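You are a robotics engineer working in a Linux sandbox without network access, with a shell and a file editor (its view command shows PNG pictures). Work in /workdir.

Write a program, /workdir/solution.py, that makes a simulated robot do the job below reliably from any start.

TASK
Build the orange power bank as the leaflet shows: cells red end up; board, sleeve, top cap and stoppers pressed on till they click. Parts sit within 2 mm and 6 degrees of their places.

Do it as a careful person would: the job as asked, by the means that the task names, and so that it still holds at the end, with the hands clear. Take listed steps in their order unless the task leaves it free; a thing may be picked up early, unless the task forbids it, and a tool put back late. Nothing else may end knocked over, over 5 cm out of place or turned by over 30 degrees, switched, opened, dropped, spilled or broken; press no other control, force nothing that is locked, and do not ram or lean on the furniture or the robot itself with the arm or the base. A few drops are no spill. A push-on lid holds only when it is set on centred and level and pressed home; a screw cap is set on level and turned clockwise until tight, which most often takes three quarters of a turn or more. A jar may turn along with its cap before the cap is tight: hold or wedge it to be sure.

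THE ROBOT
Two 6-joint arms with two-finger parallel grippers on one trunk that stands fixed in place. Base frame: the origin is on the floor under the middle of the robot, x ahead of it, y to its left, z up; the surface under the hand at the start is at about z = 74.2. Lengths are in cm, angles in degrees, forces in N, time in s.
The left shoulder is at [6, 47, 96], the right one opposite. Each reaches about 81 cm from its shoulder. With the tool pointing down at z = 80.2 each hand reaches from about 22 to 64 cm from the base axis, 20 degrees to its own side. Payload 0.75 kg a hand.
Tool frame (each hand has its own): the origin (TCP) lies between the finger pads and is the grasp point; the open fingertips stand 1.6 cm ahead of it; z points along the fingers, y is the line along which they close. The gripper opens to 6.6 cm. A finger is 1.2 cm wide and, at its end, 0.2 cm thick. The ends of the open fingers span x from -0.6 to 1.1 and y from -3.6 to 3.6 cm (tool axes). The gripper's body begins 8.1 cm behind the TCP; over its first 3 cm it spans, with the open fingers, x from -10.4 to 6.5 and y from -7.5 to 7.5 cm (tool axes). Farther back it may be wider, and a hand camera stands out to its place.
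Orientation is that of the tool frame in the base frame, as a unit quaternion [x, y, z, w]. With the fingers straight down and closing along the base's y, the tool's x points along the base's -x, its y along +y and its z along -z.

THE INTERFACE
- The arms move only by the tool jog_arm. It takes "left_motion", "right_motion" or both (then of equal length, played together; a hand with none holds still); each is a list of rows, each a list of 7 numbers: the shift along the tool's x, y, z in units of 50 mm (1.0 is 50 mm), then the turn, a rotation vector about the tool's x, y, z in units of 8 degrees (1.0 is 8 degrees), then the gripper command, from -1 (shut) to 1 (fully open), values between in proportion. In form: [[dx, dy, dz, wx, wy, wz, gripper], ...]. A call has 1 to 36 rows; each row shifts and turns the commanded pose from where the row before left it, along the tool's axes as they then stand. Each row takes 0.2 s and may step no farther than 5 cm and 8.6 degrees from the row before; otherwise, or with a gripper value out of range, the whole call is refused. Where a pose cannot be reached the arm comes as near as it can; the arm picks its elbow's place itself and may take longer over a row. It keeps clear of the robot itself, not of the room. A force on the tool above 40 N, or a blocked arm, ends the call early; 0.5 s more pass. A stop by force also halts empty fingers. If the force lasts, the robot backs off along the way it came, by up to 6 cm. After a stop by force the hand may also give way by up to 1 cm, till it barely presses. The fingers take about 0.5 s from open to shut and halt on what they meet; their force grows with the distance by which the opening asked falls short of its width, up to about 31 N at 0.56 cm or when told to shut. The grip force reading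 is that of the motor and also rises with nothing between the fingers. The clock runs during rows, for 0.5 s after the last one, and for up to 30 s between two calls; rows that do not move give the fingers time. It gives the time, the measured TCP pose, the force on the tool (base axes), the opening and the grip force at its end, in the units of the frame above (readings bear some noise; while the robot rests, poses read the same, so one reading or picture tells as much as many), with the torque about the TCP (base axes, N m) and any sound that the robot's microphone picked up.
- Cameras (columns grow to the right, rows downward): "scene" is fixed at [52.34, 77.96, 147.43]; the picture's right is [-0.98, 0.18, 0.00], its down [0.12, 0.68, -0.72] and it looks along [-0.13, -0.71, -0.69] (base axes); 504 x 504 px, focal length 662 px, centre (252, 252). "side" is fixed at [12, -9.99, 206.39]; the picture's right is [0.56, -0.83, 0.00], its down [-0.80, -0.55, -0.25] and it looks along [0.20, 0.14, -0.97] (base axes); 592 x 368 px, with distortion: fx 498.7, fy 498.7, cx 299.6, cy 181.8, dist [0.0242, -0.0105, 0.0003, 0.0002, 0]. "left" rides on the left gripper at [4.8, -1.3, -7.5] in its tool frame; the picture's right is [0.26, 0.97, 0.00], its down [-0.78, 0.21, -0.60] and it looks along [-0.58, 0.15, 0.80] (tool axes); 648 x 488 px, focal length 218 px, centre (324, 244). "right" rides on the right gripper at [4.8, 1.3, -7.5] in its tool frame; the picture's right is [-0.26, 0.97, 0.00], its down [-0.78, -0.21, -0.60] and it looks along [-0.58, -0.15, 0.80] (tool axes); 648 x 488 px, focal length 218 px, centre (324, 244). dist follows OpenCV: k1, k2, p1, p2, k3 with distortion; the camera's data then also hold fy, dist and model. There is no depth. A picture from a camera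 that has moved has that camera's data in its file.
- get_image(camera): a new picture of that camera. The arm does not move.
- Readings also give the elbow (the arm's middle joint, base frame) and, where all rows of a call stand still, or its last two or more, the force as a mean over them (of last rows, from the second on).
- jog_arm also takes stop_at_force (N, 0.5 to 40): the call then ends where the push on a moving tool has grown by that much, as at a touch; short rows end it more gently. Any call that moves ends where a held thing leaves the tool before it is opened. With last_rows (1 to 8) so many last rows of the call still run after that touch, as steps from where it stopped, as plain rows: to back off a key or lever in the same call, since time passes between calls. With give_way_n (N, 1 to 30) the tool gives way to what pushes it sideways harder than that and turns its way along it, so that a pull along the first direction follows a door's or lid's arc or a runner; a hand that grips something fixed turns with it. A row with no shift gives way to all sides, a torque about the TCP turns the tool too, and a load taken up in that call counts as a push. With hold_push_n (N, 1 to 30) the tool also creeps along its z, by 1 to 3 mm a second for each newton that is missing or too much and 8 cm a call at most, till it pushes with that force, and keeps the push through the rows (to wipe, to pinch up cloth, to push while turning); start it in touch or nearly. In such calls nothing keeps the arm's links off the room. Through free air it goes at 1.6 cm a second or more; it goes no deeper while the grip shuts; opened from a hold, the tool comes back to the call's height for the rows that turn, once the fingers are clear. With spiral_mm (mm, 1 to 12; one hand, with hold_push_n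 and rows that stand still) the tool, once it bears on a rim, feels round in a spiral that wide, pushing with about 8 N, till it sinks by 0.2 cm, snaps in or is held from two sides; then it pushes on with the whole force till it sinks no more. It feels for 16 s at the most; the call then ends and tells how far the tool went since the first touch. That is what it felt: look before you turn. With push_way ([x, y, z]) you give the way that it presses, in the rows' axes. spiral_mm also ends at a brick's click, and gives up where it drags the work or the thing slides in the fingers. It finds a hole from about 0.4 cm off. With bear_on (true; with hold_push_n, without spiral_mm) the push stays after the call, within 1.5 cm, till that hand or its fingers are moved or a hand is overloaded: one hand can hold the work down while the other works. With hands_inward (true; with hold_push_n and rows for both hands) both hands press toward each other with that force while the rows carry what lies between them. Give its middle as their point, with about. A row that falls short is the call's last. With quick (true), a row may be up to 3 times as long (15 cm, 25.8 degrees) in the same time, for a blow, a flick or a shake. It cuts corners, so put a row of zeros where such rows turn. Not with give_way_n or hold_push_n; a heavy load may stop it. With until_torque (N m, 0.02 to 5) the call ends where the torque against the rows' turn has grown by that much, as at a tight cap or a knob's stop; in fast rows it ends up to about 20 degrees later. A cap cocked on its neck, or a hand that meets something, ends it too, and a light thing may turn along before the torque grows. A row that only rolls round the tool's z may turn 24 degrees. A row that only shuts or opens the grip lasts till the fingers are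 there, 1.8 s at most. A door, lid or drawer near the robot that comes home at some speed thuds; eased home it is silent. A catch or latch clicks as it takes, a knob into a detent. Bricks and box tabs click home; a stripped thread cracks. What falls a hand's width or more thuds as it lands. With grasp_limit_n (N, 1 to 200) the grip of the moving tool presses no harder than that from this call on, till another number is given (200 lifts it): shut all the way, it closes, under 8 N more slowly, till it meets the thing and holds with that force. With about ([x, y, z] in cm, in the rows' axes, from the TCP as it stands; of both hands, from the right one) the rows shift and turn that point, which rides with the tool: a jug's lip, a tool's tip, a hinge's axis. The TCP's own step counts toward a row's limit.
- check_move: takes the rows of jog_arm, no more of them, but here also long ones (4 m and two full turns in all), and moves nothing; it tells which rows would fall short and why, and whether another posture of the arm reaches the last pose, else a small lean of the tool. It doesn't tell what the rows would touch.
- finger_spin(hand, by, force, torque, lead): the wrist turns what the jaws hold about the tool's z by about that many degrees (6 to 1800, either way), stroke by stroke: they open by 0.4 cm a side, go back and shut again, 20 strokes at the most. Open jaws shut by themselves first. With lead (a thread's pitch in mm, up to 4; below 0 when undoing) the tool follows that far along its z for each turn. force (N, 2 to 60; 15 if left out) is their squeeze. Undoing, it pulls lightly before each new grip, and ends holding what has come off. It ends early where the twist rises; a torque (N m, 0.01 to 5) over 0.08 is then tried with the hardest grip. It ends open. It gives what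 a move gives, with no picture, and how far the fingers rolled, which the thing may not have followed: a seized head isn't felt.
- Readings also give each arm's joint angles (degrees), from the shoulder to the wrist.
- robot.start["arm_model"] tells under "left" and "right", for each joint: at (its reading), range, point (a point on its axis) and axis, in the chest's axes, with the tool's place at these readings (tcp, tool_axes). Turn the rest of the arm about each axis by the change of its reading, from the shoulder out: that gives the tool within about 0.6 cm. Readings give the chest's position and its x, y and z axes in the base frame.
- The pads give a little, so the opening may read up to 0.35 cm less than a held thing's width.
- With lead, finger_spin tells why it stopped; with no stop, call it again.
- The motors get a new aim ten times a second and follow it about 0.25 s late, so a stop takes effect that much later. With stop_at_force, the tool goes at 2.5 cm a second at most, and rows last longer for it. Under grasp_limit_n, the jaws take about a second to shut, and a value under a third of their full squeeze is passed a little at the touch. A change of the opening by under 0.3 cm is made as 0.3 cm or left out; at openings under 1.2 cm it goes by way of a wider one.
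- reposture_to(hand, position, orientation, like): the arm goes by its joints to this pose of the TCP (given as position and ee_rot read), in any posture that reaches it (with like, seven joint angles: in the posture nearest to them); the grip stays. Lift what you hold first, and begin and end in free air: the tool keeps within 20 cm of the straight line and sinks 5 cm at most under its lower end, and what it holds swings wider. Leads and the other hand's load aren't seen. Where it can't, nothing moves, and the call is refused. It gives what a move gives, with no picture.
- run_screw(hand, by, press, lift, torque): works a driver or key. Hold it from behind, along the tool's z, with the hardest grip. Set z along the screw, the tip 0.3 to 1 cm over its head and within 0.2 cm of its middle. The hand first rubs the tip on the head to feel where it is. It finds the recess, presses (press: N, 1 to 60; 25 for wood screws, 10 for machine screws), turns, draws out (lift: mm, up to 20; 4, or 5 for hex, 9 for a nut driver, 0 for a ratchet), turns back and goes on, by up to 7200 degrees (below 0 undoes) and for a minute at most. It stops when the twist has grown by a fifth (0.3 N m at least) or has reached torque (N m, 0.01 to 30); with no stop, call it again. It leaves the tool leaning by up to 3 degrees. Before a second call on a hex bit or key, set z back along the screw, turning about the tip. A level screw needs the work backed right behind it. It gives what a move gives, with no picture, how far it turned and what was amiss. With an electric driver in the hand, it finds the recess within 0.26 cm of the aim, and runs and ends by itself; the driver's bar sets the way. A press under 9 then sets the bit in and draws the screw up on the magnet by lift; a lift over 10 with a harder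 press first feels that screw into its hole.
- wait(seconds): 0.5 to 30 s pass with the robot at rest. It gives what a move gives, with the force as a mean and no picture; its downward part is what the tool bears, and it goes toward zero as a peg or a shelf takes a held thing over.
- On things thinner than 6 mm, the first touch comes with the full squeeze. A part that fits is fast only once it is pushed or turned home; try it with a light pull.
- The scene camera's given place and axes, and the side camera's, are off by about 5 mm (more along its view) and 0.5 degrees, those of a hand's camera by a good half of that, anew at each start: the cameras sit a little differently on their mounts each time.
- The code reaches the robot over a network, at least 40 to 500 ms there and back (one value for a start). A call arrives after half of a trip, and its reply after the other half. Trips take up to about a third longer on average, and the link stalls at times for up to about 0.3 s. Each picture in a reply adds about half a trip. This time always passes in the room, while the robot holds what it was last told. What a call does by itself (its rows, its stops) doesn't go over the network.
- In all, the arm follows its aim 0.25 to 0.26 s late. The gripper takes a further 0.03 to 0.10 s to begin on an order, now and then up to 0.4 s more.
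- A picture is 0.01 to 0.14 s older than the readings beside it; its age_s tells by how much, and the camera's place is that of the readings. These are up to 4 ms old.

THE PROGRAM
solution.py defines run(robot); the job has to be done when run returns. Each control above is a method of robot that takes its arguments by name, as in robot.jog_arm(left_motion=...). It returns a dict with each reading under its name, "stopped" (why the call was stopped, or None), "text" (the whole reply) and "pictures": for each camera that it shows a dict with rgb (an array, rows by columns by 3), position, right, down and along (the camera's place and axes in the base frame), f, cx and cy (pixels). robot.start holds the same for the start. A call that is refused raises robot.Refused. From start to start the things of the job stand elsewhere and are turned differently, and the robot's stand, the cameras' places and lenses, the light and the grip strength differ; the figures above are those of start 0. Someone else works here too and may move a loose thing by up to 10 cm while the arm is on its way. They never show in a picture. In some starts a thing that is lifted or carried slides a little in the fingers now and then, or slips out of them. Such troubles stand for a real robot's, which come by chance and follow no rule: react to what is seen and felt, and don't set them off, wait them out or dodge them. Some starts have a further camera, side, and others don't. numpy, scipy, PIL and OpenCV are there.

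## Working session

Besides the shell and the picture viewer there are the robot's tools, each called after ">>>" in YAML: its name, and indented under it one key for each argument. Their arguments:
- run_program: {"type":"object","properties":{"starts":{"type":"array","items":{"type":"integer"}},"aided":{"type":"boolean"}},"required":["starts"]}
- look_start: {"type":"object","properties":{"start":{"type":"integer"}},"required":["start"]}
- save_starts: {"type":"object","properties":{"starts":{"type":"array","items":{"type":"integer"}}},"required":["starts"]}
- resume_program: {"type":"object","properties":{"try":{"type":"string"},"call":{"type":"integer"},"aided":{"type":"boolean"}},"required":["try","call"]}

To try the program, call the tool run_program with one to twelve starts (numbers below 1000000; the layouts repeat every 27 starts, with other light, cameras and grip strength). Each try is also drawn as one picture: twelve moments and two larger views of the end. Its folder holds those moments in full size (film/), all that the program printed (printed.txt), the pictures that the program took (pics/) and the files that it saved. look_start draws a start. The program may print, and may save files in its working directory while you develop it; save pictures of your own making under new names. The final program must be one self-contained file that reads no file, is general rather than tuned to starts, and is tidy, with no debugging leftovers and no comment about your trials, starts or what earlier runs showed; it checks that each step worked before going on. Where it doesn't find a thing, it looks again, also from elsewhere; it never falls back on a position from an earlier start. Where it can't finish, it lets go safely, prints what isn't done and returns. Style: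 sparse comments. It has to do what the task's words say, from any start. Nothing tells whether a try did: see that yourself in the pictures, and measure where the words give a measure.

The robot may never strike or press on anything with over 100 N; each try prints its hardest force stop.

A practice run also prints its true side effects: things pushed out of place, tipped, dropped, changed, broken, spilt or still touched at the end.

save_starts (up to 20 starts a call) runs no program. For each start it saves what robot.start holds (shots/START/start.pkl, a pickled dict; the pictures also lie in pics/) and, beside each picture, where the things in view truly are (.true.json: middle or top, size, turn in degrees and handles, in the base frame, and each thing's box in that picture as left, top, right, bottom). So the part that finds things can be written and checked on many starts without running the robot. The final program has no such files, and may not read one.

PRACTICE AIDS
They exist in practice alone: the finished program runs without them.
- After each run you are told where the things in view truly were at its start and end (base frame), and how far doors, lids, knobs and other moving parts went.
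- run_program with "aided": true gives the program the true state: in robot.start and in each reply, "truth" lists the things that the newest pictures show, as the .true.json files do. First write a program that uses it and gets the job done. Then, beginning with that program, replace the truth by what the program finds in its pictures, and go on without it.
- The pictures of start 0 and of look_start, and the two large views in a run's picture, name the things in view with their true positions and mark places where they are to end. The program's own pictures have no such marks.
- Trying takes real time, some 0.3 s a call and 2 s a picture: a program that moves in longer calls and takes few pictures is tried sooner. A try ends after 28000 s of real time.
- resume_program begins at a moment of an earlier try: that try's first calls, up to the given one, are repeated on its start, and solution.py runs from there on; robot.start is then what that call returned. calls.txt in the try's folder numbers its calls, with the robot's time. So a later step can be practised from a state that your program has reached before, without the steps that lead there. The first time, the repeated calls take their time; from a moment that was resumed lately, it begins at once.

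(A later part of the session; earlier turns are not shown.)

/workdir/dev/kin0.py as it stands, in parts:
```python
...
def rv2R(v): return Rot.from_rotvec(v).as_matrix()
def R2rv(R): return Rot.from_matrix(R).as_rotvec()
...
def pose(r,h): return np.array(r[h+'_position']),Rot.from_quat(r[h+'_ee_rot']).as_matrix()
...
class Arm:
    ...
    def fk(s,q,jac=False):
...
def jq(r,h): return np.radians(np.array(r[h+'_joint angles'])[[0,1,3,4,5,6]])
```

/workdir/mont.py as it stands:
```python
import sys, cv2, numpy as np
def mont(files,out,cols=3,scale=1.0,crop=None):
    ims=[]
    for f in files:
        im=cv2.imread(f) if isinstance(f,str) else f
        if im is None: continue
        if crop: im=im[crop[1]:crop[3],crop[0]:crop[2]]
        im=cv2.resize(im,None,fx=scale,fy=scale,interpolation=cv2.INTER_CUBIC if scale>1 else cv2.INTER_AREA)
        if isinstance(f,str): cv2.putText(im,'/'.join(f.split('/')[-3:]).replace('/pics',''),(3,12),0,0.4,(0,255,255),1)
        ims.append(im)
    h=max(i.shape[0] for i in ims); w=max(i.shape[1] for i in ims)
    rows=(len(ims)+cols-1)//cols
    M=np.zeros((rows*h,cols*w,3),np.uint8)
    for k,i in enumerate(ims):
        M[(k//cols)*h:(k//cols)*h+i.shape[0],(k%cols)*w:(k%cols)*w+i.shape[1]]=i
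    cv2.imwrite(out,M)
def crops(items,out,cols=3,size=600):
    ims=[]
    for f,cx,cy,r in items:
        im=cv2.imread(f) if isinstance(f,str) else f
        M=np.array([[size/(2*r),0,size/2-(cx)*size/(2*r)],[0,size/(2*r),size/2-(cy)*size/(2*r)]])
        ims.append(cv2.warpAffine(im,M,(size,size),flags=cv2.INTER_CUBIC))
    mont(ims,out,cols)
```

>>> run_program:
  starts: [0,8]
  aided: true

```text
start 0: the program ran to its end; ended at 295 s after 223 calls; force stops 0; side effects: none; picture: runs/006_start0/film.png
truly, at the start (base frame, cm): cell carrier middle [31.9, -4.6, 75.4], turned 33.0 degrees; lithium cell middle [55.4, 36.9, 77.4], turned 174.0 degrees; lithium cell middle [55.4, 26.2, 77.4], turned 161.0 degrees; lithium cell middle [55.2, 20.1, 77.4], turned 93.0 degrees; lithium cell middle [46.3, 39.5, 77.4], turned 140.0 degrees; lithium cell middle [30.8, 27.9, 77.4], turned 52.0 degrees; lithium cell middle [42.0, 20.9, 77.4], turned -39.0 degrees; contact frame middle [50.4, -1.7, 74.8], turned -148.0 degrees; charger board middle [28.3, 10.7, 75.5], turned -25.0 degrees; case sleeve middle [54.3, 9.3, 76.8], turned 95.0 degrees; top cap middle [42.5, 9.8, 74.7], turned 162.0 degrees; dust stopper middle [41.7, -3.8, 74.8], turned 25.0 degrees; dust stopper middle [56.0, 16.1, 74.8], turned -92.0 degrees; upper cover middle [28.5, -14.0, 74.7], turned -90.0 degrees; back shell middle [45.5, -14.5, 75.1], turned -90.0 degrees; flex cable middle [40.0, -24.0, 74.8], turned -90.0 degrees
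truly, at the end (base frame, cm): cell carrier middle [31.9, -4.6, 75.4], turned 33.0 degrees; lithium cell middle [55.4, 36.9, 77.4], turned 174.0 degrees; lithium cell middle [55.4, 26.2, 77.4], turned 161.0 degrees; lithium cell middle [55.2, 20.1, 77.4], turned 93.0 degrees; lithium cell middle [46.3, 39.5, 77.4], turned 140.0 degrees; lithium cell middle [30.8, 27.9, 77.4], turned 52.0 degrees; lithium cell middle [42.0, 20.9, 77.4], turned -39.0 degrees; contact frame middle [50.4, -1.7, 74.8], turned -148.0 degrees; charger board middle [28.3, 10.7, 75.5], turned -25.0 degrees; case sleeve middle [54.3, 9.3, 76.8], turned 95.0 degrees; top cap middle [42.5, 9.8, 74.7], turned 162.0 degrees; dust stopper middle [41.7, -3.8, 74.8], turned 25.0 degrees; dust stopper middle [56.0, 16.1, 74.8], turned -92.0 degrees; leaflet middle [73.7, 15.8, 87.3], turned -83.0 degrees; lower cover middle [28.5, -24.0, 74.7], turned -90.0 degrees; camera window middle [28.0, -31.0, 75.1], turned -90.0 degrees
 -0.8] [16.5, -4.1, 0.0, 120.6, 14.8, 52.4, -132.9] 6.59 None
left cmd [40.15 15.69 95.  ] err [-0.48  0.01 -0.02] [ 0.06 -0.32 -0.74] [-6.1, 6.1, -1.5] [44.6, 13.8, 0.0, 94.3, -4.7, 58.9, -73.2] 6.59 None
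left cmd [34.74 20.38 88.4 ] err [ 0.05 -0.35  0.6 ] [-0.73 -1.21 -0.98] [-0.2, -1.2, 2.1] [44.8, 20.2, 0.0, 96.4, -3.5, 73.1, -42.1] 6.59 None
left cmd [35.74 20.38 88.4 ] err [-0.31 -0.01  0.28] [-0.06 -0.59 -0.31] [-6.6, 5.9, -0.8] [43.9, 21.5, 0.0, 95.1, -3.5, 74.0, -42.3] 6.59 None
left cmd [33.74 20.38 88.4 ] err [-0.06  0.   -0.41] [ 0.73 -0.07 -0.54] [6.2, -5.2, -1.0] [45.6, 20.6, 0.0, 98.2, -3.4, 72.8, -40.8] 6.59 None
left cmd [34.74 21.38 88.4 ] err [-0.27 -0.16 -0.39] [ 0.66  0.15 -0.2 ] [7.0, -6.5, -1.4] [43.9, 20.5, 0.0, 98.3, -3.5, 72.8, -42.1] 6.59 None
left cmd [34.74 19.38 88.4 ] err [-0.26  0.16  0.05] [ 0.1  -0.58 -0.48] [-4.8, 5.5, -0.9] [45.6, 21.5, 0.0, 95.6, -3.4, 73.7, -40.9] 6.59 None
left cmd [43.3   6.35 95.08] err [-0.3  -0.07  0.08] [ 0.05  0.05 -0.43] [-8.1, 9.0, -2.5] [47.7, 34.9, 0.0, 59.6, 0.0, 76.8, 36.4] 6.59 None
left cmd [43.24  2.66 92.05] err [-0.09 -0.12 -0.99] [ 0.81  0.23 -0.24] [8.1, -9.3, -1.0] [51.4, 33.3, 0.0, 72.7, -4.8, 51.5, 125.4] 6.59 None
left cmd [44.21  2.41 96.91] err [-0.33  0.05  0.06] [0.16 0.14 0.18] [-8.4, 10.6, -2.7] [52.6, 35.6, 0.0, 56.6, -9.4, 70.0, 51.0] 6.59 None
left cmd [37.33  7.53 86.44] err [-0.27 -0.04 -0.75] [ 1.   -0.02 -0.25] [4.8, -9.3, -2.5] [59.5, 30.3, 0.0, 89.0, -24.9, 53.1, 107.4] 6.59 None
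left cmd [31.26  3.86 87.66] err [-0.31 -0.07 -0.96] [ 1.4  -0.04 -0.71] [6.3, -9.5, -2.3] [56.5, 29.1, 0.0, 86.8, 10.8, 55.8, 124.2] 6.59 None
left cmd [34.34 19.41 90.22] err [ 0.01 -0.16 -0.4 ] [ 0.42  0.07 -0.27] [6.8, -4.8, -1.6] [36.0, 9.2, 0.0, 113.0, 22.0, 50.5, 53.1] 6.59 None
left cmd [48.94 28.69 93.15] err [-0.4  -0.19  0.03] [ 0.06  0.14 -0.59] [-8.2, 3.2, -1.4] [20.8, 20.4, 0.0, 87.2, 6.8, 67.6, 106.4] 6.59 None
left cmd [49.94 28.69 93.15] err [-0.45 -0.36  0.08] [-0.03  0.07 -0.43] [-8.5, 3.0, -1.6] [20.6, 22.2, 0.0, 84.4, 6.8, 68.8, 106.4] 6.59 None
left cmd [47.94 28.69 93.15] err [-0.03 -0.26 -0.6 ] [ 0.23  0.81 -0.39] [9.2, -3.1, -0.3] [21.2, 20.2, 0.0, 88.7, 6.8, 67.0, 106.8] 6.59 None
left cmd [48.94 29.69 93.15] err [-0.37 -0.22 -0.23] [ 0.14  0.41 -0.2 ] [-7.3, 2.1, -2.5] [19.7, 20.2, 0.0, 88.0, 6.8, 67.4, 105.6] 6.59 None
left cmd [48.94 27.69 93.15] err [-0.27 -0.14  0.01] [-0.11  0.17 -0.27] [-7.8, 4.1, -1.7] [21.8, 21.2, 0.0, 86.0, 6.8, 67.8, 107.7] 6.59 None

start 8: the program ran to its end; ended at 219 s after 223 calls; force stops 0; side effects: none; picture: runs/006_start8/film.png
truly, at the start (base frame, cm): cell carrier middle [50.4, 9.6, 75.4], turned -52.0 degrees; lithium cell middle [58.8, 39.6, 77.4], turned -142.0 degrees; lithium cell middle [60.2, 33.9, 77.4], turned 102.0 degrees; lithium cell middle [58.5, 22.7, 77.4], turned -37.0 degrees; lithium cell middle [50.6, 40.2, 77.4], turned -23.0 degrees; lithium cell middle [43.0, 32.2, 77.4], turned 161.0 degrees; lithium cell middle [38.7, 16.2, 77.4], turned 135.0 degrees; contact frame middle [39.6, 8.7, 74.8], turned -117.0 degrees; charger board middle [36.3, 0.1, 75.7], turned -99.0 degrees; case sleeve middle [52.7, -2.3, 76.8], turned -55.0 degrees; top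 cap middle [35.7, 37.3, 74.7], turned 149.0 degrees; dust stopper middle [29.2, 24.6, 74.8], turned 90.0 degrees; dust stopper middle [58.1, 6.2, 74.8], turned -167.0 degrees; upper cover middle [33.5, -14.0, 74.7], turned -90.0 degrees; lower cover middle [33.5, -24.0, 74.7], turned -90.0 degrees; back shell middle [50.5, -14.5, 75.1], turned -90.0 degrees
truly, at the end (base frame, cm): cell carrier middle [50.4, 9.6, 75.4], turned -52.0 degrees; lithium cell middle [58.8, 39.6, 77.4], turned -142.0 degrees; lithium cell middle [60.2, 33.9, 77.4], turned 102.0 degrees; lithium cell middle [58.5, 22.7, 77.4], turned -37.0 degrees; lithium cell middle [50.6, 40.2, 77.4], turned -23.0 degrees; lithium cell middle [43.0, 32.2, 77.4], turned 161.0 degrees; lithium cell middle [38.7, 16.2, 77.4], turned 135.0 degrees; contact frame middle [39.6, 8.7, 74.8], turned -117.0 degrees; charger board middle [36.3, 0.1, 75.7], turned -99.0 degrees; case sleeve middle [52.7, -2.3, 76.8], turned -55.0 degrees; top cap middle [35.7, 37.3, 74.7], turned 149.0 degrees; dust stopper middle [29.2, 24.6, 74.8], turned 90.0 degrees; dust stopper middle [58.1, 6.2, 74.8], turned -167.0 degrees; leaflet middle [78.0, 18.1, 87.3], turned -88.0 degrees; lower cover middle [33.5, -24.0, 74.7], turned -90.0 degrees; camera window middle [33.0, -31.0, 75.1], turned -90.0 degrees
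  0.16 -0.37] [5.9, -1.5, -1.2] [16.4, -4.0, 0.0, 120.7, 14.7, 52.5, -133.0] 6.6 None
left cmd [40.15 15.69 95.  ] err [-0.28  0.22  0.04] [-0.05 -0.37 -0.59] [-5.0, 5.2, -1.7] [44.3, 13.7, 0.0, 94.3, -4.7, 58.9, -73.4] 6.6 None
left cmd [34.74 20.38 88.4 ] err [ 0.19 -0.28  0.5 ] [-0.3  -1.15 -0.59] [1.0, -0.8, 1.5] [44.7, 20.6, 0.0, 96.0, -3.7, 73.5, -41.7] 6.6 None
left cmd [35.74 20.38 88.4 ] err [-0.17  0.02  0.19] [ 0.03 -0.69 -0.16] [-5.3, 6.3, -0.8] [43.7, 21.7, 0.0, 94.9, -3.7, 74.0, -42.3] 6.6 None
left cmd [33.74 20.38 88.4 ] err [ 0.11  0.01 -0.53] [ 0.89  0.1  -0.54] [5.9, -6.3, -1.4] [45.4, 21.0, 0.0, 97.9, -3.5, 73.0, -40.9] 6.6 None
left cmd [34.74 21.38 88.4 ] err [-0.03 -0.09 -0.53] [ 0.83  0.14 -0.04] [3.7, -5.5, -0.9] [43.6, 21.0, 0.0, 97.9, -3.7, 72.9, -42.2] 6.6 None
left cmd [34.74 19.38 88.4 ] err [0.11 0.07 0.18] [ 0.18 -0.66 -0.41] [-4.9, 6.0, -1.2] [45.4, 22.0, 0.0, 94.6, -3.5, 74.2, -41.0] 6.6 None
left cmd [43.3   6.35 95.08] err [-0.31 -0.03  0.02] [ 0.26 -0.08 -0.29] [-8.0, 8.7, -2.0] [47.8, 34.8, 0.0, 59.8, -0.2, 76.6, 36.5] 6.6 None
left cmd [43.24  2.66 92.05] err [-0.13  0.02 -1.08] [ 1.4   0.63 -0.34] [4.6, -6.7, -0.4] [51.4, 33.5, 0.0, 72.5, -4.8, 52.2, 125.0] 6.6 None
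left cmd [44.21  2.41 96.91] err [-0.18  0.04 -0.06] [0.27 0.02 0.21] [-4.0, 5.9, -0.6] [52.6, 35.9, 0.0, 56.4, -9.5, 70.0, 51.1] 6.6 None
left cmd [37.33  7.53 86.44] err [-0.1   0.15 -0.85] [ 1.29  0.31 -0.34] [4.6, -9.2, -2.2] [59.2, 30.4, 0.0, 89.0, -24.6, 53.2, 106.7] 6.6 None
left cmd [31.26  3.86 87.66] err [-0.1   0.04 -0.94] [ 1.58  0.09 -0.73] [4.7, -9.3, -2.3] [56.1, 29.3, 0.0, 86.4, 10.9, 56.3, 123.9] 6.6 None
left cmd [34.34 19.41 90.22] err [ 0.03 -0.06 -0.35] [ 0.23 -0.06  0.01] [6.3, -4.3, -2.1] [35.9, 9.1, 0.0, 113.1, 22.0, 50.3, 53.2] 6.6 None
left cmd [48.94 28.69 93.15] err [-0.17 -0.3   0.18] [-0.11 -0.18 -0.58] [-7.4, 2.6, -2.0] [20.8, 20.6, 0.0, 86.7, 6.8, 67.7, 106.4] 6.6 None
left cmd [49.94 28.69 93.15] err [-0.19 -0.22  0.12] [-0.12  0.02 -0.1 ] [-8.9, 2.8, -2.0] [20.3, 22.4, 0.0, 83.9, 6.8, 68.9, 106.5] 6.6 None
left cmd [47.94 28.69 93.15] err [ 0.13 -0.09 -0.6 ] [ 0.3   0.9  -0.23] [9.6, -2.2, -0.9] [20.9, 20.4, 0.0, 88.4, 6.8, 67.3, 106.7] 6.6 None
left cmd [48.94 29.69 93.15] err [-0.17 -0.05 -0.21] [0.13 0.43 0.12] [-4.5, 1.2, -2.6] [19.4, 20.4, 0.0, 87.6, 6.9, 67.7, 105.4] 6.6 None
left cmd [48.94 27.69 93.15] err [-0.23 -0.17  0.11] [-0.28  0.01 -0.27] [-7.1, 3.0, -1.5] [21.8, 21.2, 0.0, 85.8, 6.8, 68.0, 107.7] 6.6 None
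```

```bash
cd /workdir; cat > dev/an1.py <<'E'
import sys; sys.path.insert(0,'/workdir/dev'); sys.path.insert(0,'/workdir')
from kin0 import *
import cv2
from mont import *
run=sys.argv[1]
L=pickle.load(open(f'runs/{run}/log.pkl','rb'));st=pickle.load(open(f'runs/{run}/start.pkl','rb'))
A=Arm(st,'left')
L=[l for l in L if l['cam']=='left']
E=[];M=[]
for l in L:
    p,R=pose(l['read'],'left');a,B=A.fk(jq(l['read'],'left'))
    pic=l['pic'];C=np.array([pic['right'],pic['down'],pic['along']]).T
    E.append(np.r_[a-p,np.degrees(R2rv(B@R.T))]);M.append(np.r_[R.T@(pic['position']-p),(R.T@C).T.ravel()])
print(np.mean(E,0).round(3),np.std(E,0).round(3));print(np.mean(M,0).round(4),np.std(M,0).round(4))
S=np.array([l['pic']['rgb'] for l in L]).astype(np.uint8)
mx=np.percentile(S.max(3),85,axis=0)
cv2.imwrite('v/m.png',mx.astype(np.uint8))
ims=[]
for l in L[:40:5]:
    pic=l['pic'];C=np.array([pic['right'],pic['down'],pic['along']]).T
    im=pic['rgb'][:,:,::-1].copy()
    for t in l['truth']:
        c=np.array(t['centre']);c[2]=t['foot_top_z'][1]
        x=C.T@(c-pic['position'])
        if x[2]>1: cv2.circle(im,(int(324+218.4*x[0]/x[2]),int(244+218.4*x[1]/x[2])),3,(0,0,255),-1)
    ims.append(im)
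mont(ims[:6],'v/a.png',3)
E
python3 dev/an1.py 006_start0;python3 dev/an1.py 006_start8
```

```text
[ 0.006 -0.004  0.014 -0.004  0.003 -0.006] [0.023 0.025 0.029 0.062 0.066 0.057]
[ 4.8205e+00 -1.2329e+00 -7.4299e+00  2.5460e-01  9.6700e-01 -6.0000e-04
 -7.7610e-01  2.0400e-01 -5.9680e-01 -5.7700e-01  1.5240e-01  8.0240e-01] [0.0755 0.0477 0.0261 0.0012 0.0003 0.0011 0.0006 0.0013 0.0009 0.0009
 0.0011 0.0007]
[-0.006 -0.012  0.026 -0.001 -0.    -0.022] [0.026 0.023 0.028 0.059 0.057 0.071]
[ 4.8337e+00 -1.2360e+00 -7.4324e+00  2.5600e-01  9.6670e-01  3.0000e-04
 -7.7590e-01  2.0560e-01 -5.9640e-01 -5.7660e-01  1.5250e-01  8.0270e-01] [0.0727 0.0525 0.0205 0.001  0.0003 0.0012 0.0008 0.0011 0.0009 0.001
 0.0011 0.0007]
```

View /workdir/v/a.png

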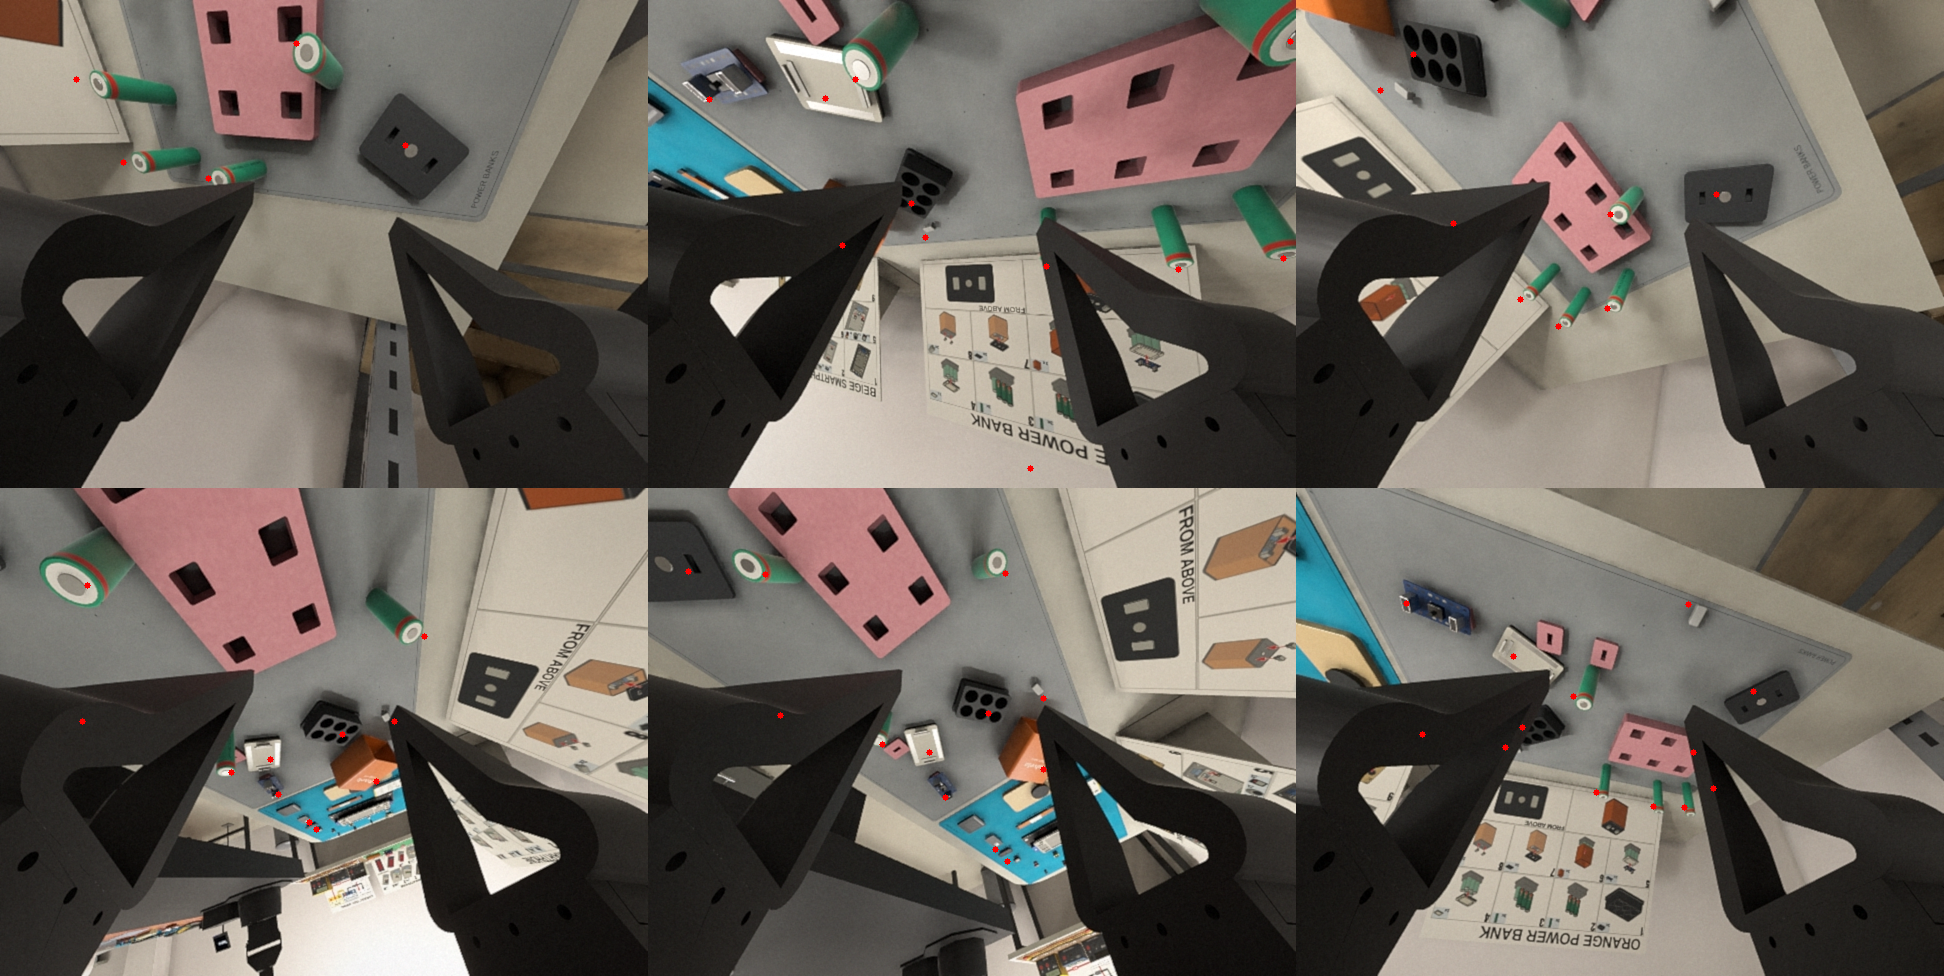

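```bash
cd /workdir; cat > dev/sfm.py <<'E'
import sys; sys.path.insert(0,'/workdir/dev'); sys.path.insert(0,'/workdir')
from kin0 import *
import cv2, scipy.sparse as sp, scipy.sparse.linalg as spl
from mont import *
F=218.4
def camof(pic): 
    U,_,V=np.linalg.svd(np.array([pic['right'],pic['down'],pic['along']]).T); return np.array(pic['position'],float),U@V
K=np.array([[F,0,323.5],[0,F,243.5],[0,0,1]])
POLY=[np.array([[0,175],[110,192],[256,174],[258,200],[170,370],[140,420],[100,430],[60,488],[0,488]]),np.array([[394,209],[382,235],[420,440],[460,460],[470,488],[648,488],[648,290],[560,275],[500,270]])]
MASK=np.full((488,648),255,np.uint8)
for P in POLY: cv2.fillPoly(MASK,[P],0)
MASK=cv2.erode(MASK,np.ones((5,5)),borderValue=0)
def rectH(p,C,z,s,x0,y0):
    # ortho pixel (u,v)-> x=x0+u*s, y=y0-v*s
    A=np.array([[s,0,x0-p[0]],[0,-s,y0-p[1]],[0,0,z-p[2]]])
    return K@C.T@A
def feats(pic,mask=MASK):
    p,C=camof(pic);g=cv2.cvtColor(pic['rgb'],cv2.COLOR_RGB2GRAY)
    h=p[2]-75;s=h/260;n=900
    x0,y0=p[0]-n/2*s,p[1]+n/2*s
    Hm=rectH(p,C,75,s,x0,y0)
    o=cv2.warpPerspective(g,Hm,(n,n),flags=cv2.INTER_LINEAR|cv2.WARP_INVERSE_MAP,borderMode=cv2.BORDER_REPLICATE)
    m=cv2.warpPerspective(mask,Hm,(n,n),flags=cv2.INTER_NEAREST|cv2.WARP_INVERSE_MAP)
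    u,v=np.meshgrid(np.arange(n),np.arange(n));m[(Hm[2,0]*u+Hm[2,1]*v+Hm[2,2])<1]=0
    m=cv2.erode(m,np.ones((7,7)))
    sift=cv2.SIFT_create(1500,contrastThreshold=0.012,enable_precise_upscale=True)
    kp=sift.detect(o,m)
    seen=set();k2=[]
    for k in kp:
        key=(round(k.pt[0],1),round(k.pt[1],1))
        if key in seen or k.size>20: continue
        seen.add(key);k.angle=0;k2.append(k)
    kp,d=sift.compute(o,k2)
    if not len(kp): return np.zeros((0,2)),np.zeros((0,2)),np.zeros((0,128),np.float32),np.zeros(0)
    uv=np.array([k.pt for k in kp]);w=np.c_[uv,np.ones(len(uv))]@Hm.T
    d=np.sqrt(d/d.sum(1,keepdims=True))
    return w[:,:2]/w[:,2:],np.c_[x0+uv[:,0]*s,y0-uv[:,1]*s],d,np.array([k.size for k in kp])*s
def match(fa,fb,ca,cb):
    if len(fa[0])<8 or len(fb[0])<8: return []
    S=fa[2]@fb[2].T
    Dm=np.linalg.norm(fa[1][:,None]-fb[1][None],axis=2)
    S[Dm>9]=0
    S[np.abs(np.log(fa[3][:,None]/fb[3][None]))>0.4]=0
    j=S.argmax(1);i=np.arange(len(j));b=S[i,j];S2=S.copy();S2[i,j]=0
    ok=(S.argmax(0)[j]==i)&(b>0.88)&((1-b)<0.64*(1-S2.max(1)))
    i,j=i[ok],j[ok]
    if len(i)<10: return []
    E,inl=cv2.findEssentialMat(fa[0][i],fb[0][j],K,cv2.RANSAC,0.999,1.0)
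    if E is None: return []
    inl=inl.ravel()>0
    return list(zip(i[inl],j[inl])) if inl.sum()>=10 else []
def tracks(pics):
    fs=[feats(p) for p in pics];cams=[camof(p) for p in pics]
    par={}
    def find(a):
        while par.setdefault(a,a)!=a: par[a]=par[par[a]];a=par[a]
        return a
    mem={}
    prs=[(a,b) for a in range(len(pics)) for b in range(a+1,len(pics))]
    for a,b in prs:
        for i,j in match(fs[a],fs[b],cams[a],cams[b]):
            x,y=find((a,i)),find((b,j))
            if x==y: continue
            mx,my=mem.get(x,{a}),mem.get(y,{b})
            if mx&my: continue
            par[y]=x;mem[x]=mx|my
    T={}
    for k in list(par): T.setdefault(find(k),[]).append(k)
    T=[t for t in T.values() if len(t)>=3]
    ci=np.array([a for t in T for a,i in t]);pi=np.array([n for n,t in enumerate(T) for _ in t]);uv=np.array([fs[a][0][i] for t in T for a,i in t])
    X=np.array([[*np.mean([fs[a][1][i] for a,i in t],0),75] for t in T])
    return ci,pi,uv,X
def skew(v):
    S=np.zeros(v.shape[:-1]+(3,3));S[...,0,1]=-v[...,2];S[...,0,2]=v[...,1];S[...,1,0]=v[...,2];S[...,1,2]=-v[...,0];S[...,2,0]=-v[...,1];S[...,2,1]=v[...,0];return S
def ba(P0,C0,ci,pi,uv,X,it=40):
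    P=P0.copy();C=C0.copy();X=X.copy();n=len(P);m=len(X)
    for k in range(it):
        d=X[pi]-P[ci];x=np.einsum('nji,nj->ni',C[ci],d);x[:,2]=np.maximum(x[:,2],1)
        r=F*x[:,:2]/x[:,2:]+[323.5,243.5]-uv
        Jp=np.zeros((len(r),2,3));Jp[:,0,0]=Jp[:,1,1]=F/x[:,2];Jp[:,:,2]=-F*x[:,:2]/x[:,2:]**2
        JX=Jp@C[ci].transpose(0,2,1);JC=np.concatenate([-JX,JX@skew(d)],2)
        c=max(0.5,20*0.75**k);e=np.linalg.norm(r,axis=1);w=1/np.sqrt(1+(e/c)**2)
        rows=np.arange(2*len(r)).reshape(-1,2,1)
        J=sp.coo_matrix((np.r_[(JC*w[:,None,None]).ravel(),(JX*w[:,None,None]).ravel()],(np.r_[np.broadcast_to(rows,JC.shape).ravel(),np.broadcast_to(rows,JX.shape).ravel()],np.r_[np.broadcast_to(ci[:,None,None]*6+np.arange(6),JC.shape).ravel(),np.broadcast_to(6*n+pi[:,None,None]*3+np.arange(3),JX.shape).ravel()])),shape=(2*len(r),6*n+3*m)).tocsr()
        pw=np.r_[np.tile([0.3,0.3,0.3,5,5,5],n),np.tile([0,0,0.02],m)]**2
        pr=np.r_[np.c_[P-P0,Rot.from_matrix(C@C0.transpose(0,2,1)).as_rotvec()].ravel(),(X-[0,0,75]).ravel()]
        Hh=J.T@J+sp.diags(pw+1e-3);g=J.T@(r*w[:,None]).ravel()+pw*pr
        dx=-spl.spsolve(Hh.tocsc(),g)
        dc=dx[:6*n].reshape(n,6);P+=dc[:,:3];C=Rot.from_rotvec(dc[:,3:]).as_matrix()@C;X+=np.clip(dx[6*n:].reshape(m,3),-3,3)
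    return P,C,X,e
if __name__=='__main__':
    run=sys.argv[1];h=sys.argv[2] if len(sys.argv)>2 else 'left'
    L=[l for l in pickle.load(open(f'runs/{run}/log.pkl','rb')) if l['cam']==h]
    t=time.time();ci,pi,uv,X=tracks([l['pic'] for l in L]);print(time.time()-t,len(X),len(ci),np.bincount(ci))
    cams=[camof(l['pic']) for l in L]
    P,C,X,e=ba(np.array([c[0] for c in cams]),np.array([c[1] for c in cams]),ci,pi,uv,X)
    print(time.time()-t,np.percentile(e,[25,50,75,90]))
    pickle.dump((P,C,X,ci,pi,uv,e),open(f'runs/{run}/ba_{h}.pkl','wb'))
E
python3 dev/sfm.py 006_start0 & python3 dev/sfm.py 006_start8; wait
```

```text
Still running in the background as job /tmp/bash_jobs.1000/14236675595a (pid 1535).
```

```bash
cat /tmp/bash_jobs.1000/14236675595a/stdout; top -bn1 | head -12
```

```text
top - 21:24:20 up  1:16,  0 users,  load average: 2.16, 2.66, 1.63
Tasks: 84 total, 3 running, 81 sleep, 0 d-sleep, 0 stopped, 0 zombie
%Cpu(s): 97.5 us,  2.5 sy,  0.0 ni,  0.0 id,  0.0 wa,  0.0 hi,  0.0 si,  0.0 st 
MiB Mem :   3984.7 total,   2556.6 free,   1454.1 used,    193.2 buff/cache     
MiB Swap:      0.0 total,      0.0 free,      0.0 used.   2530.6 avail Mem 

  PID USER      PR  NI    VIRT    RES    SHR S  %CPU  %MEM     TIME+ COMMAND
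 1538 agent     20   0 2128164 745084  54948 R  99.2  18.3  10:17.84 python3.13
 1539 agent     20   0 1872776 532868  54580 R  99.2  13.1   9:36.94 python3.13
 1519 root      20   0       0      0      0 I   5.0   0.0   0:01.49 kdamond.0
    1 root      10 -10   64664  12800  10124 S   0.0   0.3   0:09.83 process_a+
    2 root      20   0       0      0      0 S   0.0   0.0   0:00.00 kthreadd
```

```bash
kill -- -$(cat /tmp/bash_jobs.1000/14236675595a/pid); cd /workdir; cat > /tmp/t.py <<'E'
import os; os.environ['OPENBLAS_NUM_THREADS']='1'
import sys; sys.path.insert(0,'/workdir/dev')
from sfm import *
L=[l for l in pickle.load(open(f'runs/006_start8/log.pkl','rb')) if l['cam']=='left']
t=time.time();fs=[feats(l['pic']) for l in L[:6]];print(time.time()-t,[len(f[0]) for f in fs])
for a in range(5):
    t=time.time();m=match(fs[a],fs[a+1],0,0);print(time.time()-t,len(m))
E
timeout 100 python3 /tmp/t.py; lscpu | grep -E "Model name|Flags" | cut -c1-600; which gcc g++ cc clang; pip list 2>/dev/null | head -50
```

```text
1.5114483833312988 [536, 443, 481, 536, 469, 421]
0.031192541122436523 20
0.03179574012756348 32
0.02184915542602539 29
0.060201406478881836 12
0.013677835464477539 21bash: lscpu: command not found
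which: no gcc in (/usr/local/sbin:/usr/local/bin:/usr/sbin:/usr/bin:/sbin:/bin)
which: no g++ in (/usr/local/sbin:/usr/local/bin:/usr/sbin:/usr/bin:/sbin:/bin)
which: no cc in (/usr/local/sbin:/usr/local/bin:/usr/sbin:/usr/bin:/sbin:/bin)
which: no clang in (/usr/local/sbin:/usr/local/bin:/usr/sbin:/usr/bin:/sbin:/bin)
```

```bash
cd /workdir; python3 - <<'E'
s=open('dev/sfm.py').read()
s="import os; os.environ['OPENBLAS_NUM_THREADS']='1'\n"+s
s=s.replace("    prs=[(a,b) for a in range(len(pics)) for b in range(a+1,len(pics))]\n","""    PP=np.array([c[0]+c[1][:,2]*8 for c in cams]);DD=np.linalg.norm(PP[:,None]-PP[None],axis=2)
    prs=sorted({(min(a,b),max(a,b)) for a in range(len(pics)) for b in np.argsort(DD[a])[1:28]},key=lambda t:DD[t])
""")
s=s.replace("cv2.RANSAC,0.999,1.0)","cv2.RANSAC,0.99,1.0,200)")
s=s.replace("        dx=-spl.spsolve(Hh.tocsc(),g)\n","""        Hh=Hh.tocsr();U=Hh[:6*n,:6*n].toarray();W=Hh[:6*n,6*n:];V=Hh[6*n:,6*n:].tobsr((3,3));Vi=sp.bsr_matrix((np.linalg.inv(V.data),V.indices,V.indptr)).tocsr()
        WV=W@Vi;a=-np.linalg.solve(U-(WV@W.T).toarray(),g[:6*n]-WV@g[6*n:]);dx=np.r_[a,-Vi@(g[6*n:]+W.T@a)]
""")
open('dev/sfm.py','w').write(s)
E
timeout 500 python3 dev/sfm.py 006_start0 & timeout 500 python3 dev/sfm.py 006_start8; wait
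```

```text
71.33410668373108 3790 32917 [186 177 217 284 287 198 355 327 331 330 328 118 179 142 252 165 290 465
 458 420 432 451 398 296 346 264 300 331 312 322 290 280 307 249 325 237
 227 286 376 369 375 385 378 391 214 242 358 300 309 358 371 371 335 373
 366 317 250 317 417 261 219 356 327 313 323 369 123 250 206 319 276 154
 407 399 418 384 410 325 242 318 299 317 128 250 254 257 262 245 268 328
 216 212 293 328 388 336 337 344 367 276 208 252 113  97 438 294 275 260
 259 283]
78.81680870056152 [0.23793408 0.635511   2.03230053 6.43553141]
87.8341646194458 4877 39192 [110 255 246 303 340 274 390 373 366 377 420 209 345 226 308 180 337 553
 557 542 526 536 516 453 426 329 542 398 310 325 280 276 329 286 372 206
 160 345 526 455 471 462 458 468 141 287 429 324 369 310 683 676 603 636
 642 477 315 437 465 340 228 295 256 252 266 274  81 217 193 405 289 167
 404 427 391 428 417 412 267 425 399 307 137 327 330 328 326 313 382 367
 243 269 307 429 487 480 463 477 464 271 222 271 143 144 449 312 297 269
 275 310]
95.92023849487305 [0.20872338 0.5158209  1.73967864 6.73147182]
```

```bash
cd /workdir; cat > dev/an2.py <<'E'
import sys; sys.path.insert(0,'/workdir/dev'); sys.path.insert(0,'/workdir')
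from sfm import *
from scipy.optimize import least_squares
np.set_printoptions(precision=2,suppress=True,linewidth=170)
run=sys.argv[1];h='left'
L=[l for l in pickle.load(open(f'runs/{run}/log.pkl','rb')) if l['cam']==h];st=pickle.load(open(f'runs/{run}/start.pkl','rb'))
A=Arm(st,h)
P,C,X,ci,pi,uv,e=pickle.load(open(f'runs/{run}/ba_{h}.pkl','rb'))
p,R=pose(st,h);cp,cC=camof(st['pictures'][h]);mt=R.T@(cp-p);mR=R.T@cC;print(mt,mR.T.ravel().round(4))
Q=[];QC=[];Q1=[]
for l in L:
    cp,cC=camof(l['pic']);R=cC@mR.T;p=cp-R@mt
    q,_=A.ik(p,R,jq(l['read'],h));Q.append(q);QC.append(A.ik(*l['cmd'],q)[0]);Q1.append(jq(l['read'],h))
Q=np.array(Q);QC=np.array(QC)
print('pic-read',np.degrees(Q-Q1).mean(0),np.degrees(Q-Q1).std(0))
def grav(q):
    p,R,J,ax,pt=A.fk(q,True)
    ms=[(1,(pt[1]+pt[2])/2,0.8),(2,(pt[2]+pt[4])/2,0.7),(4,(pt[4]+pt[5])/2,0.2),(5,p-R[:,2]*10-R[:,0]*1.5,0.6)]
    t=np.zeros(6)
    for k,c,m in ms:
        for j in range(k+1): t[j]+=ax[j]@np.cross((c-pt[j])/100,[0,0,-9.81*m])
    return t
G=np.array([grav(q) for q in Q])
dirn=np.sign(np.r_[np.zeros((1,6)),np.diff(Q,axis=0)])
def model(x,i):
    q=Q[i]+x[:6]+x[6:12]*G[i]+x[12:18]*dirn[i]+x[31:37]*np.tanh(G[i]/0.05)
    p,R=A.fk(q)
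    cp=p+R@(mt+x[18:21]);cC=R@rv2R(x[21:24])@mR
    Rb=rv2R(x[27:30]);c0=np.array([40,20,75.])
    return c0+(1+x[30])*Rb@(cp-c0)+x[24:27],Rb@cC
def res(x,free):
    xx=np.zeros(37);xx[free]=x;r=[]
    for i in range(len(L)):
        a,B=model(xx,i);r.append(np.r_[(P[i]-a)*10,np.degrees(R2rv(C[i]@B.T))*4])
    return np.r_[np.ravel(r),xx[:18]*5,xx[18:21]*2,xx[21:24]*100,xx[31:]*5]
base=list(range(18,31))
for name,free in [('none',base),('off',list(range(6))+base),('off+flex',list(range(12))+base),('all',list(range(31))),('all+g',list(range(37)))]:
    s=least_squares(res,np.zeros(len(free)),args=(free,),loss='soft_l1',max_nfev=12)
    xx=np.zeros(37);xx[free]=s.x;r=s.fun[:6*len(L)].reshape(-1,6)/[10,10,10,4,4,4]
    print(name,'mad',1.48*np.median(np.abs(r),0),'\n  off',np.degrees(xx[:6]),'flex',np.degrees(xx[6:12]),'bl',np.degrees(xx[12:18]),'gb',np.degrees(xx[31:]),'\n  mount',xx[18:21],np.degrees(xx[21:24]),'base',xx[24:27],np.degrees(xx[27:30]),xx[30]*100)
Dq=[]
for i in range(len(L)):
    a,B=model(xx,i);J=A.fk(Q[i],True)[2];w=R2rv(C[i]@B.T);p=A.fk(Q[i])[0]
    Dq.append(np.degrees(np.linalg.solve(J,np.r_[P[i]-a+np.cross(w,p-a),w])))
Dq=np.array(Dq);print('joint resid',1.48*np.median(np.abs(Dq),0))
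pickle.dump((Q,QC,G,Dq,xx,r),open(f'runs/{run}/fit.pkl','wb'))
E
timeout 500 python3 dev/an2.py 006_start0 > /tmp/a & timeout 500 python3 dev/an2.py 006_start8; wait; cat /tmp/a; python3 -c "import matplotlib"
```

```text
[ 4.81 -1.18 -7.44] [ 0.26  0.97 -0.   -0.78  0.21 -0.59 -0.57  0.15  0.8 ]
pic-read [-0.07 -0.06  0.16  0.04 -0.12 -0.14] [0.11 0.16 0.26 0.12 0.15 0.17]
none mad [0.1  0.12 0.24 0.58 1.08 0.6 ] 
  off [0. 0. 0. 0. 0. 0.] flex [0. 0. 0. 0. 0. 0.] bl [0. 0. 0. 0. 0. 0.] gb [0. 0. 0. 0. 0. 0.] 
  mount [ 0.01 -0.08 -0.18] [ 0.2  -0.03  0.42] base [-1.02  0.6   1.52] [0.26 1.91 0.21] -7.710487700089056
off mad [0.24 0.15 0.27 0.1  0.1  0.04] 
  off [-0.78 -2.16  2.25  1.85 -1.7  -1.16] flex [0. 0. 0. 0. 0. 0.] bl [0. 0. 0. 0. 0. 0.] gb [0. 0. 0. 0. 0. 0.] 
  mount [-0.04 -0.04 -0.36] [-0.14  0.19  0.8 ] base [-0.68  0.54  0.33] [1.79 2.45 0.03] -6.109819891325162
off+flex mad [0.31 0.16 0.13 0.15 0.27 0.1 ] 
  off [-0.7  -3.99  0.46  1.68 -1.64 -0.76] flex [ 0.    0.22  0.84  1.02 -0.4   1.6 ] bl [0. 0. 0. 0. 0. 0.] gb [0. 0. 0. 0. 0. 0.] 
  mount [-0.1  -0.   -0.19] [-0.22  0.18  1.21] base [-0.3   0.24  0.19] [1.54 2.42 0.2 ] -4.986364227473915
all mad [0.34 0.17 0.15 0.16 0.31 0.11] 
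  off [-0.72 -4.4   0.71  1.67 -1.62 -0.57] flex [-0.    0.23  0.86  1.15 -0.53  0.71] bl [ 0.04 -0.05 -0.14  0.02 -0.14 -0.01] gb [0. 0. 0. 0. 0. 0.] 
  mount [-0.09  0.01 -0.11] [-0.23  0.17  1.42] base [-0.15  0.12  0.1 ] [1.52 2.42 0.2 ] -4.546298260193926
all+g mad [0.35 0.21 0.17 0.17 0.32 0.12] 
  off [-0.74 -2.42  0.36  1.64 -1.59 -0.61] flex [ 0.    0.25  0.95  0.89  0.05 -0.  ] bl [ 0.04 -0.05 -0.15  0.01 -0.14 -0.01] gb [-0.   -2.42  0.36  0.02 -0.11  0.08] 
  mount [-0.03  0.   -0.02] [-0.25  0.17  1.37] base [-0.03  0.02  0.02] [1.5  2.47 0.18] -4.294151211985105
joint resid [0.35 0.51 1.2  0.15 1.   0.29]
[ 4.81 -1.21 -7.4 ] [ 0.25  0.97 -0.   -0.78  0.2  -0.6  -0.58  0.15  0.8 ]
pic-read [-0.09 -0.07  0.08 -0.    0.01 -0.07] [0.06 0.08 0.12 0.09 0.08 0.07]
none mad [0.06 0.07 0.15 0.54 0.51 0.4 ] 
  off [0. 0. 0. 0. 0. 0.] flex [0. 0. 0. 0. 0. 0.] bl [0. 0. 0. 0. 0. 0.] gb [0. 0. 0. 0. 0. 0.] 
  mount [-0.06 -0.18 -0.07] [-0.05 -0.03 -1.74] base [-0.37  0.3   0.27] [ 0.46  0.37 -1.18] -2.163380436109828
off mad [0.16 0.12 0.17 0.19 0.13 0.06] 
  off [-0.28 -1.26  1.94  0.46 -1.62  1.8 ] flex [0. 0. 0. 0. 0. 0.] bl [0. 0. 0. 0. 0. 0.] gb [0. 0. 0. 0. 0. 0.] 
  mount [-0.02 -0.   -0.02] [-0.2   0.15  0.51] base [-0.04  0.03  0.01] [ 0.96  0.78 -1.29] -0.9894174359710404
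off+flex mad [0.17 0.11 0.08 0.19 0.21 0.05] 
  off [-0.19 -1.84  0.12  0.38 -1.58  0.98] flex [ 0.    0.1   0.6   0.51 -0.27  0.05] bl [0. 0. 0. 0. 0. 0.] gb [0. 0. 0. 0. 0. 0.] 
  mount [-0. -0. -0.] [-0.25  0.15 -0.28] base [-0.  0.  0.] [ 0.89  0.85 -1.13] -0.9382618572688816
all mad [0.16 0.11 0.07 0.19 0.2  0.05] 
  off [-0.19 -1.85  0.18  0.38 -1.54  1.09] flex [-0.    0.1   0.57  0.64 -0.28  0.05] bl [ 0.02 -0.02 -0.05 -0.   -0.04 -0.01] gb [0. 0. 0. 0. 0. 0.] 
  mount [-0. -0. -0.] [-0.25  0.14 -0.17] base [-0.  0.  0.] [ 0.89  0.84 -1.14] -0.9649013448293744
all+g mad [0.15 0.11 0.07 0.19 0.18 0.08] 
  off [-0.22 -1.    0.35  0.4  -1.48  1.54] flex [ 0.    0.12  0.4   0.54 -0.15 -0.  ] bl [ 0.02 -0.02 -0.05  0.02 -0.04 -0.02] gb [ 0.   -1.    0.35  0.12  0.02 -0.  ] 
  mount [-0.01 -0.   -0.01] [-0.24  0.12  0.24] base [-0.01  0.01  0.  ] [ 0.88  0.81 -1.19] -1.0976390000939975
joint resid [0.17 0.25 0.49 0.24 0.42 0.19]Traceback (most recent call last):
  File "<string>", line 1, in <module>
    import matplotlib
ModuleNotFoundError: No module named 'matplotlib'
```

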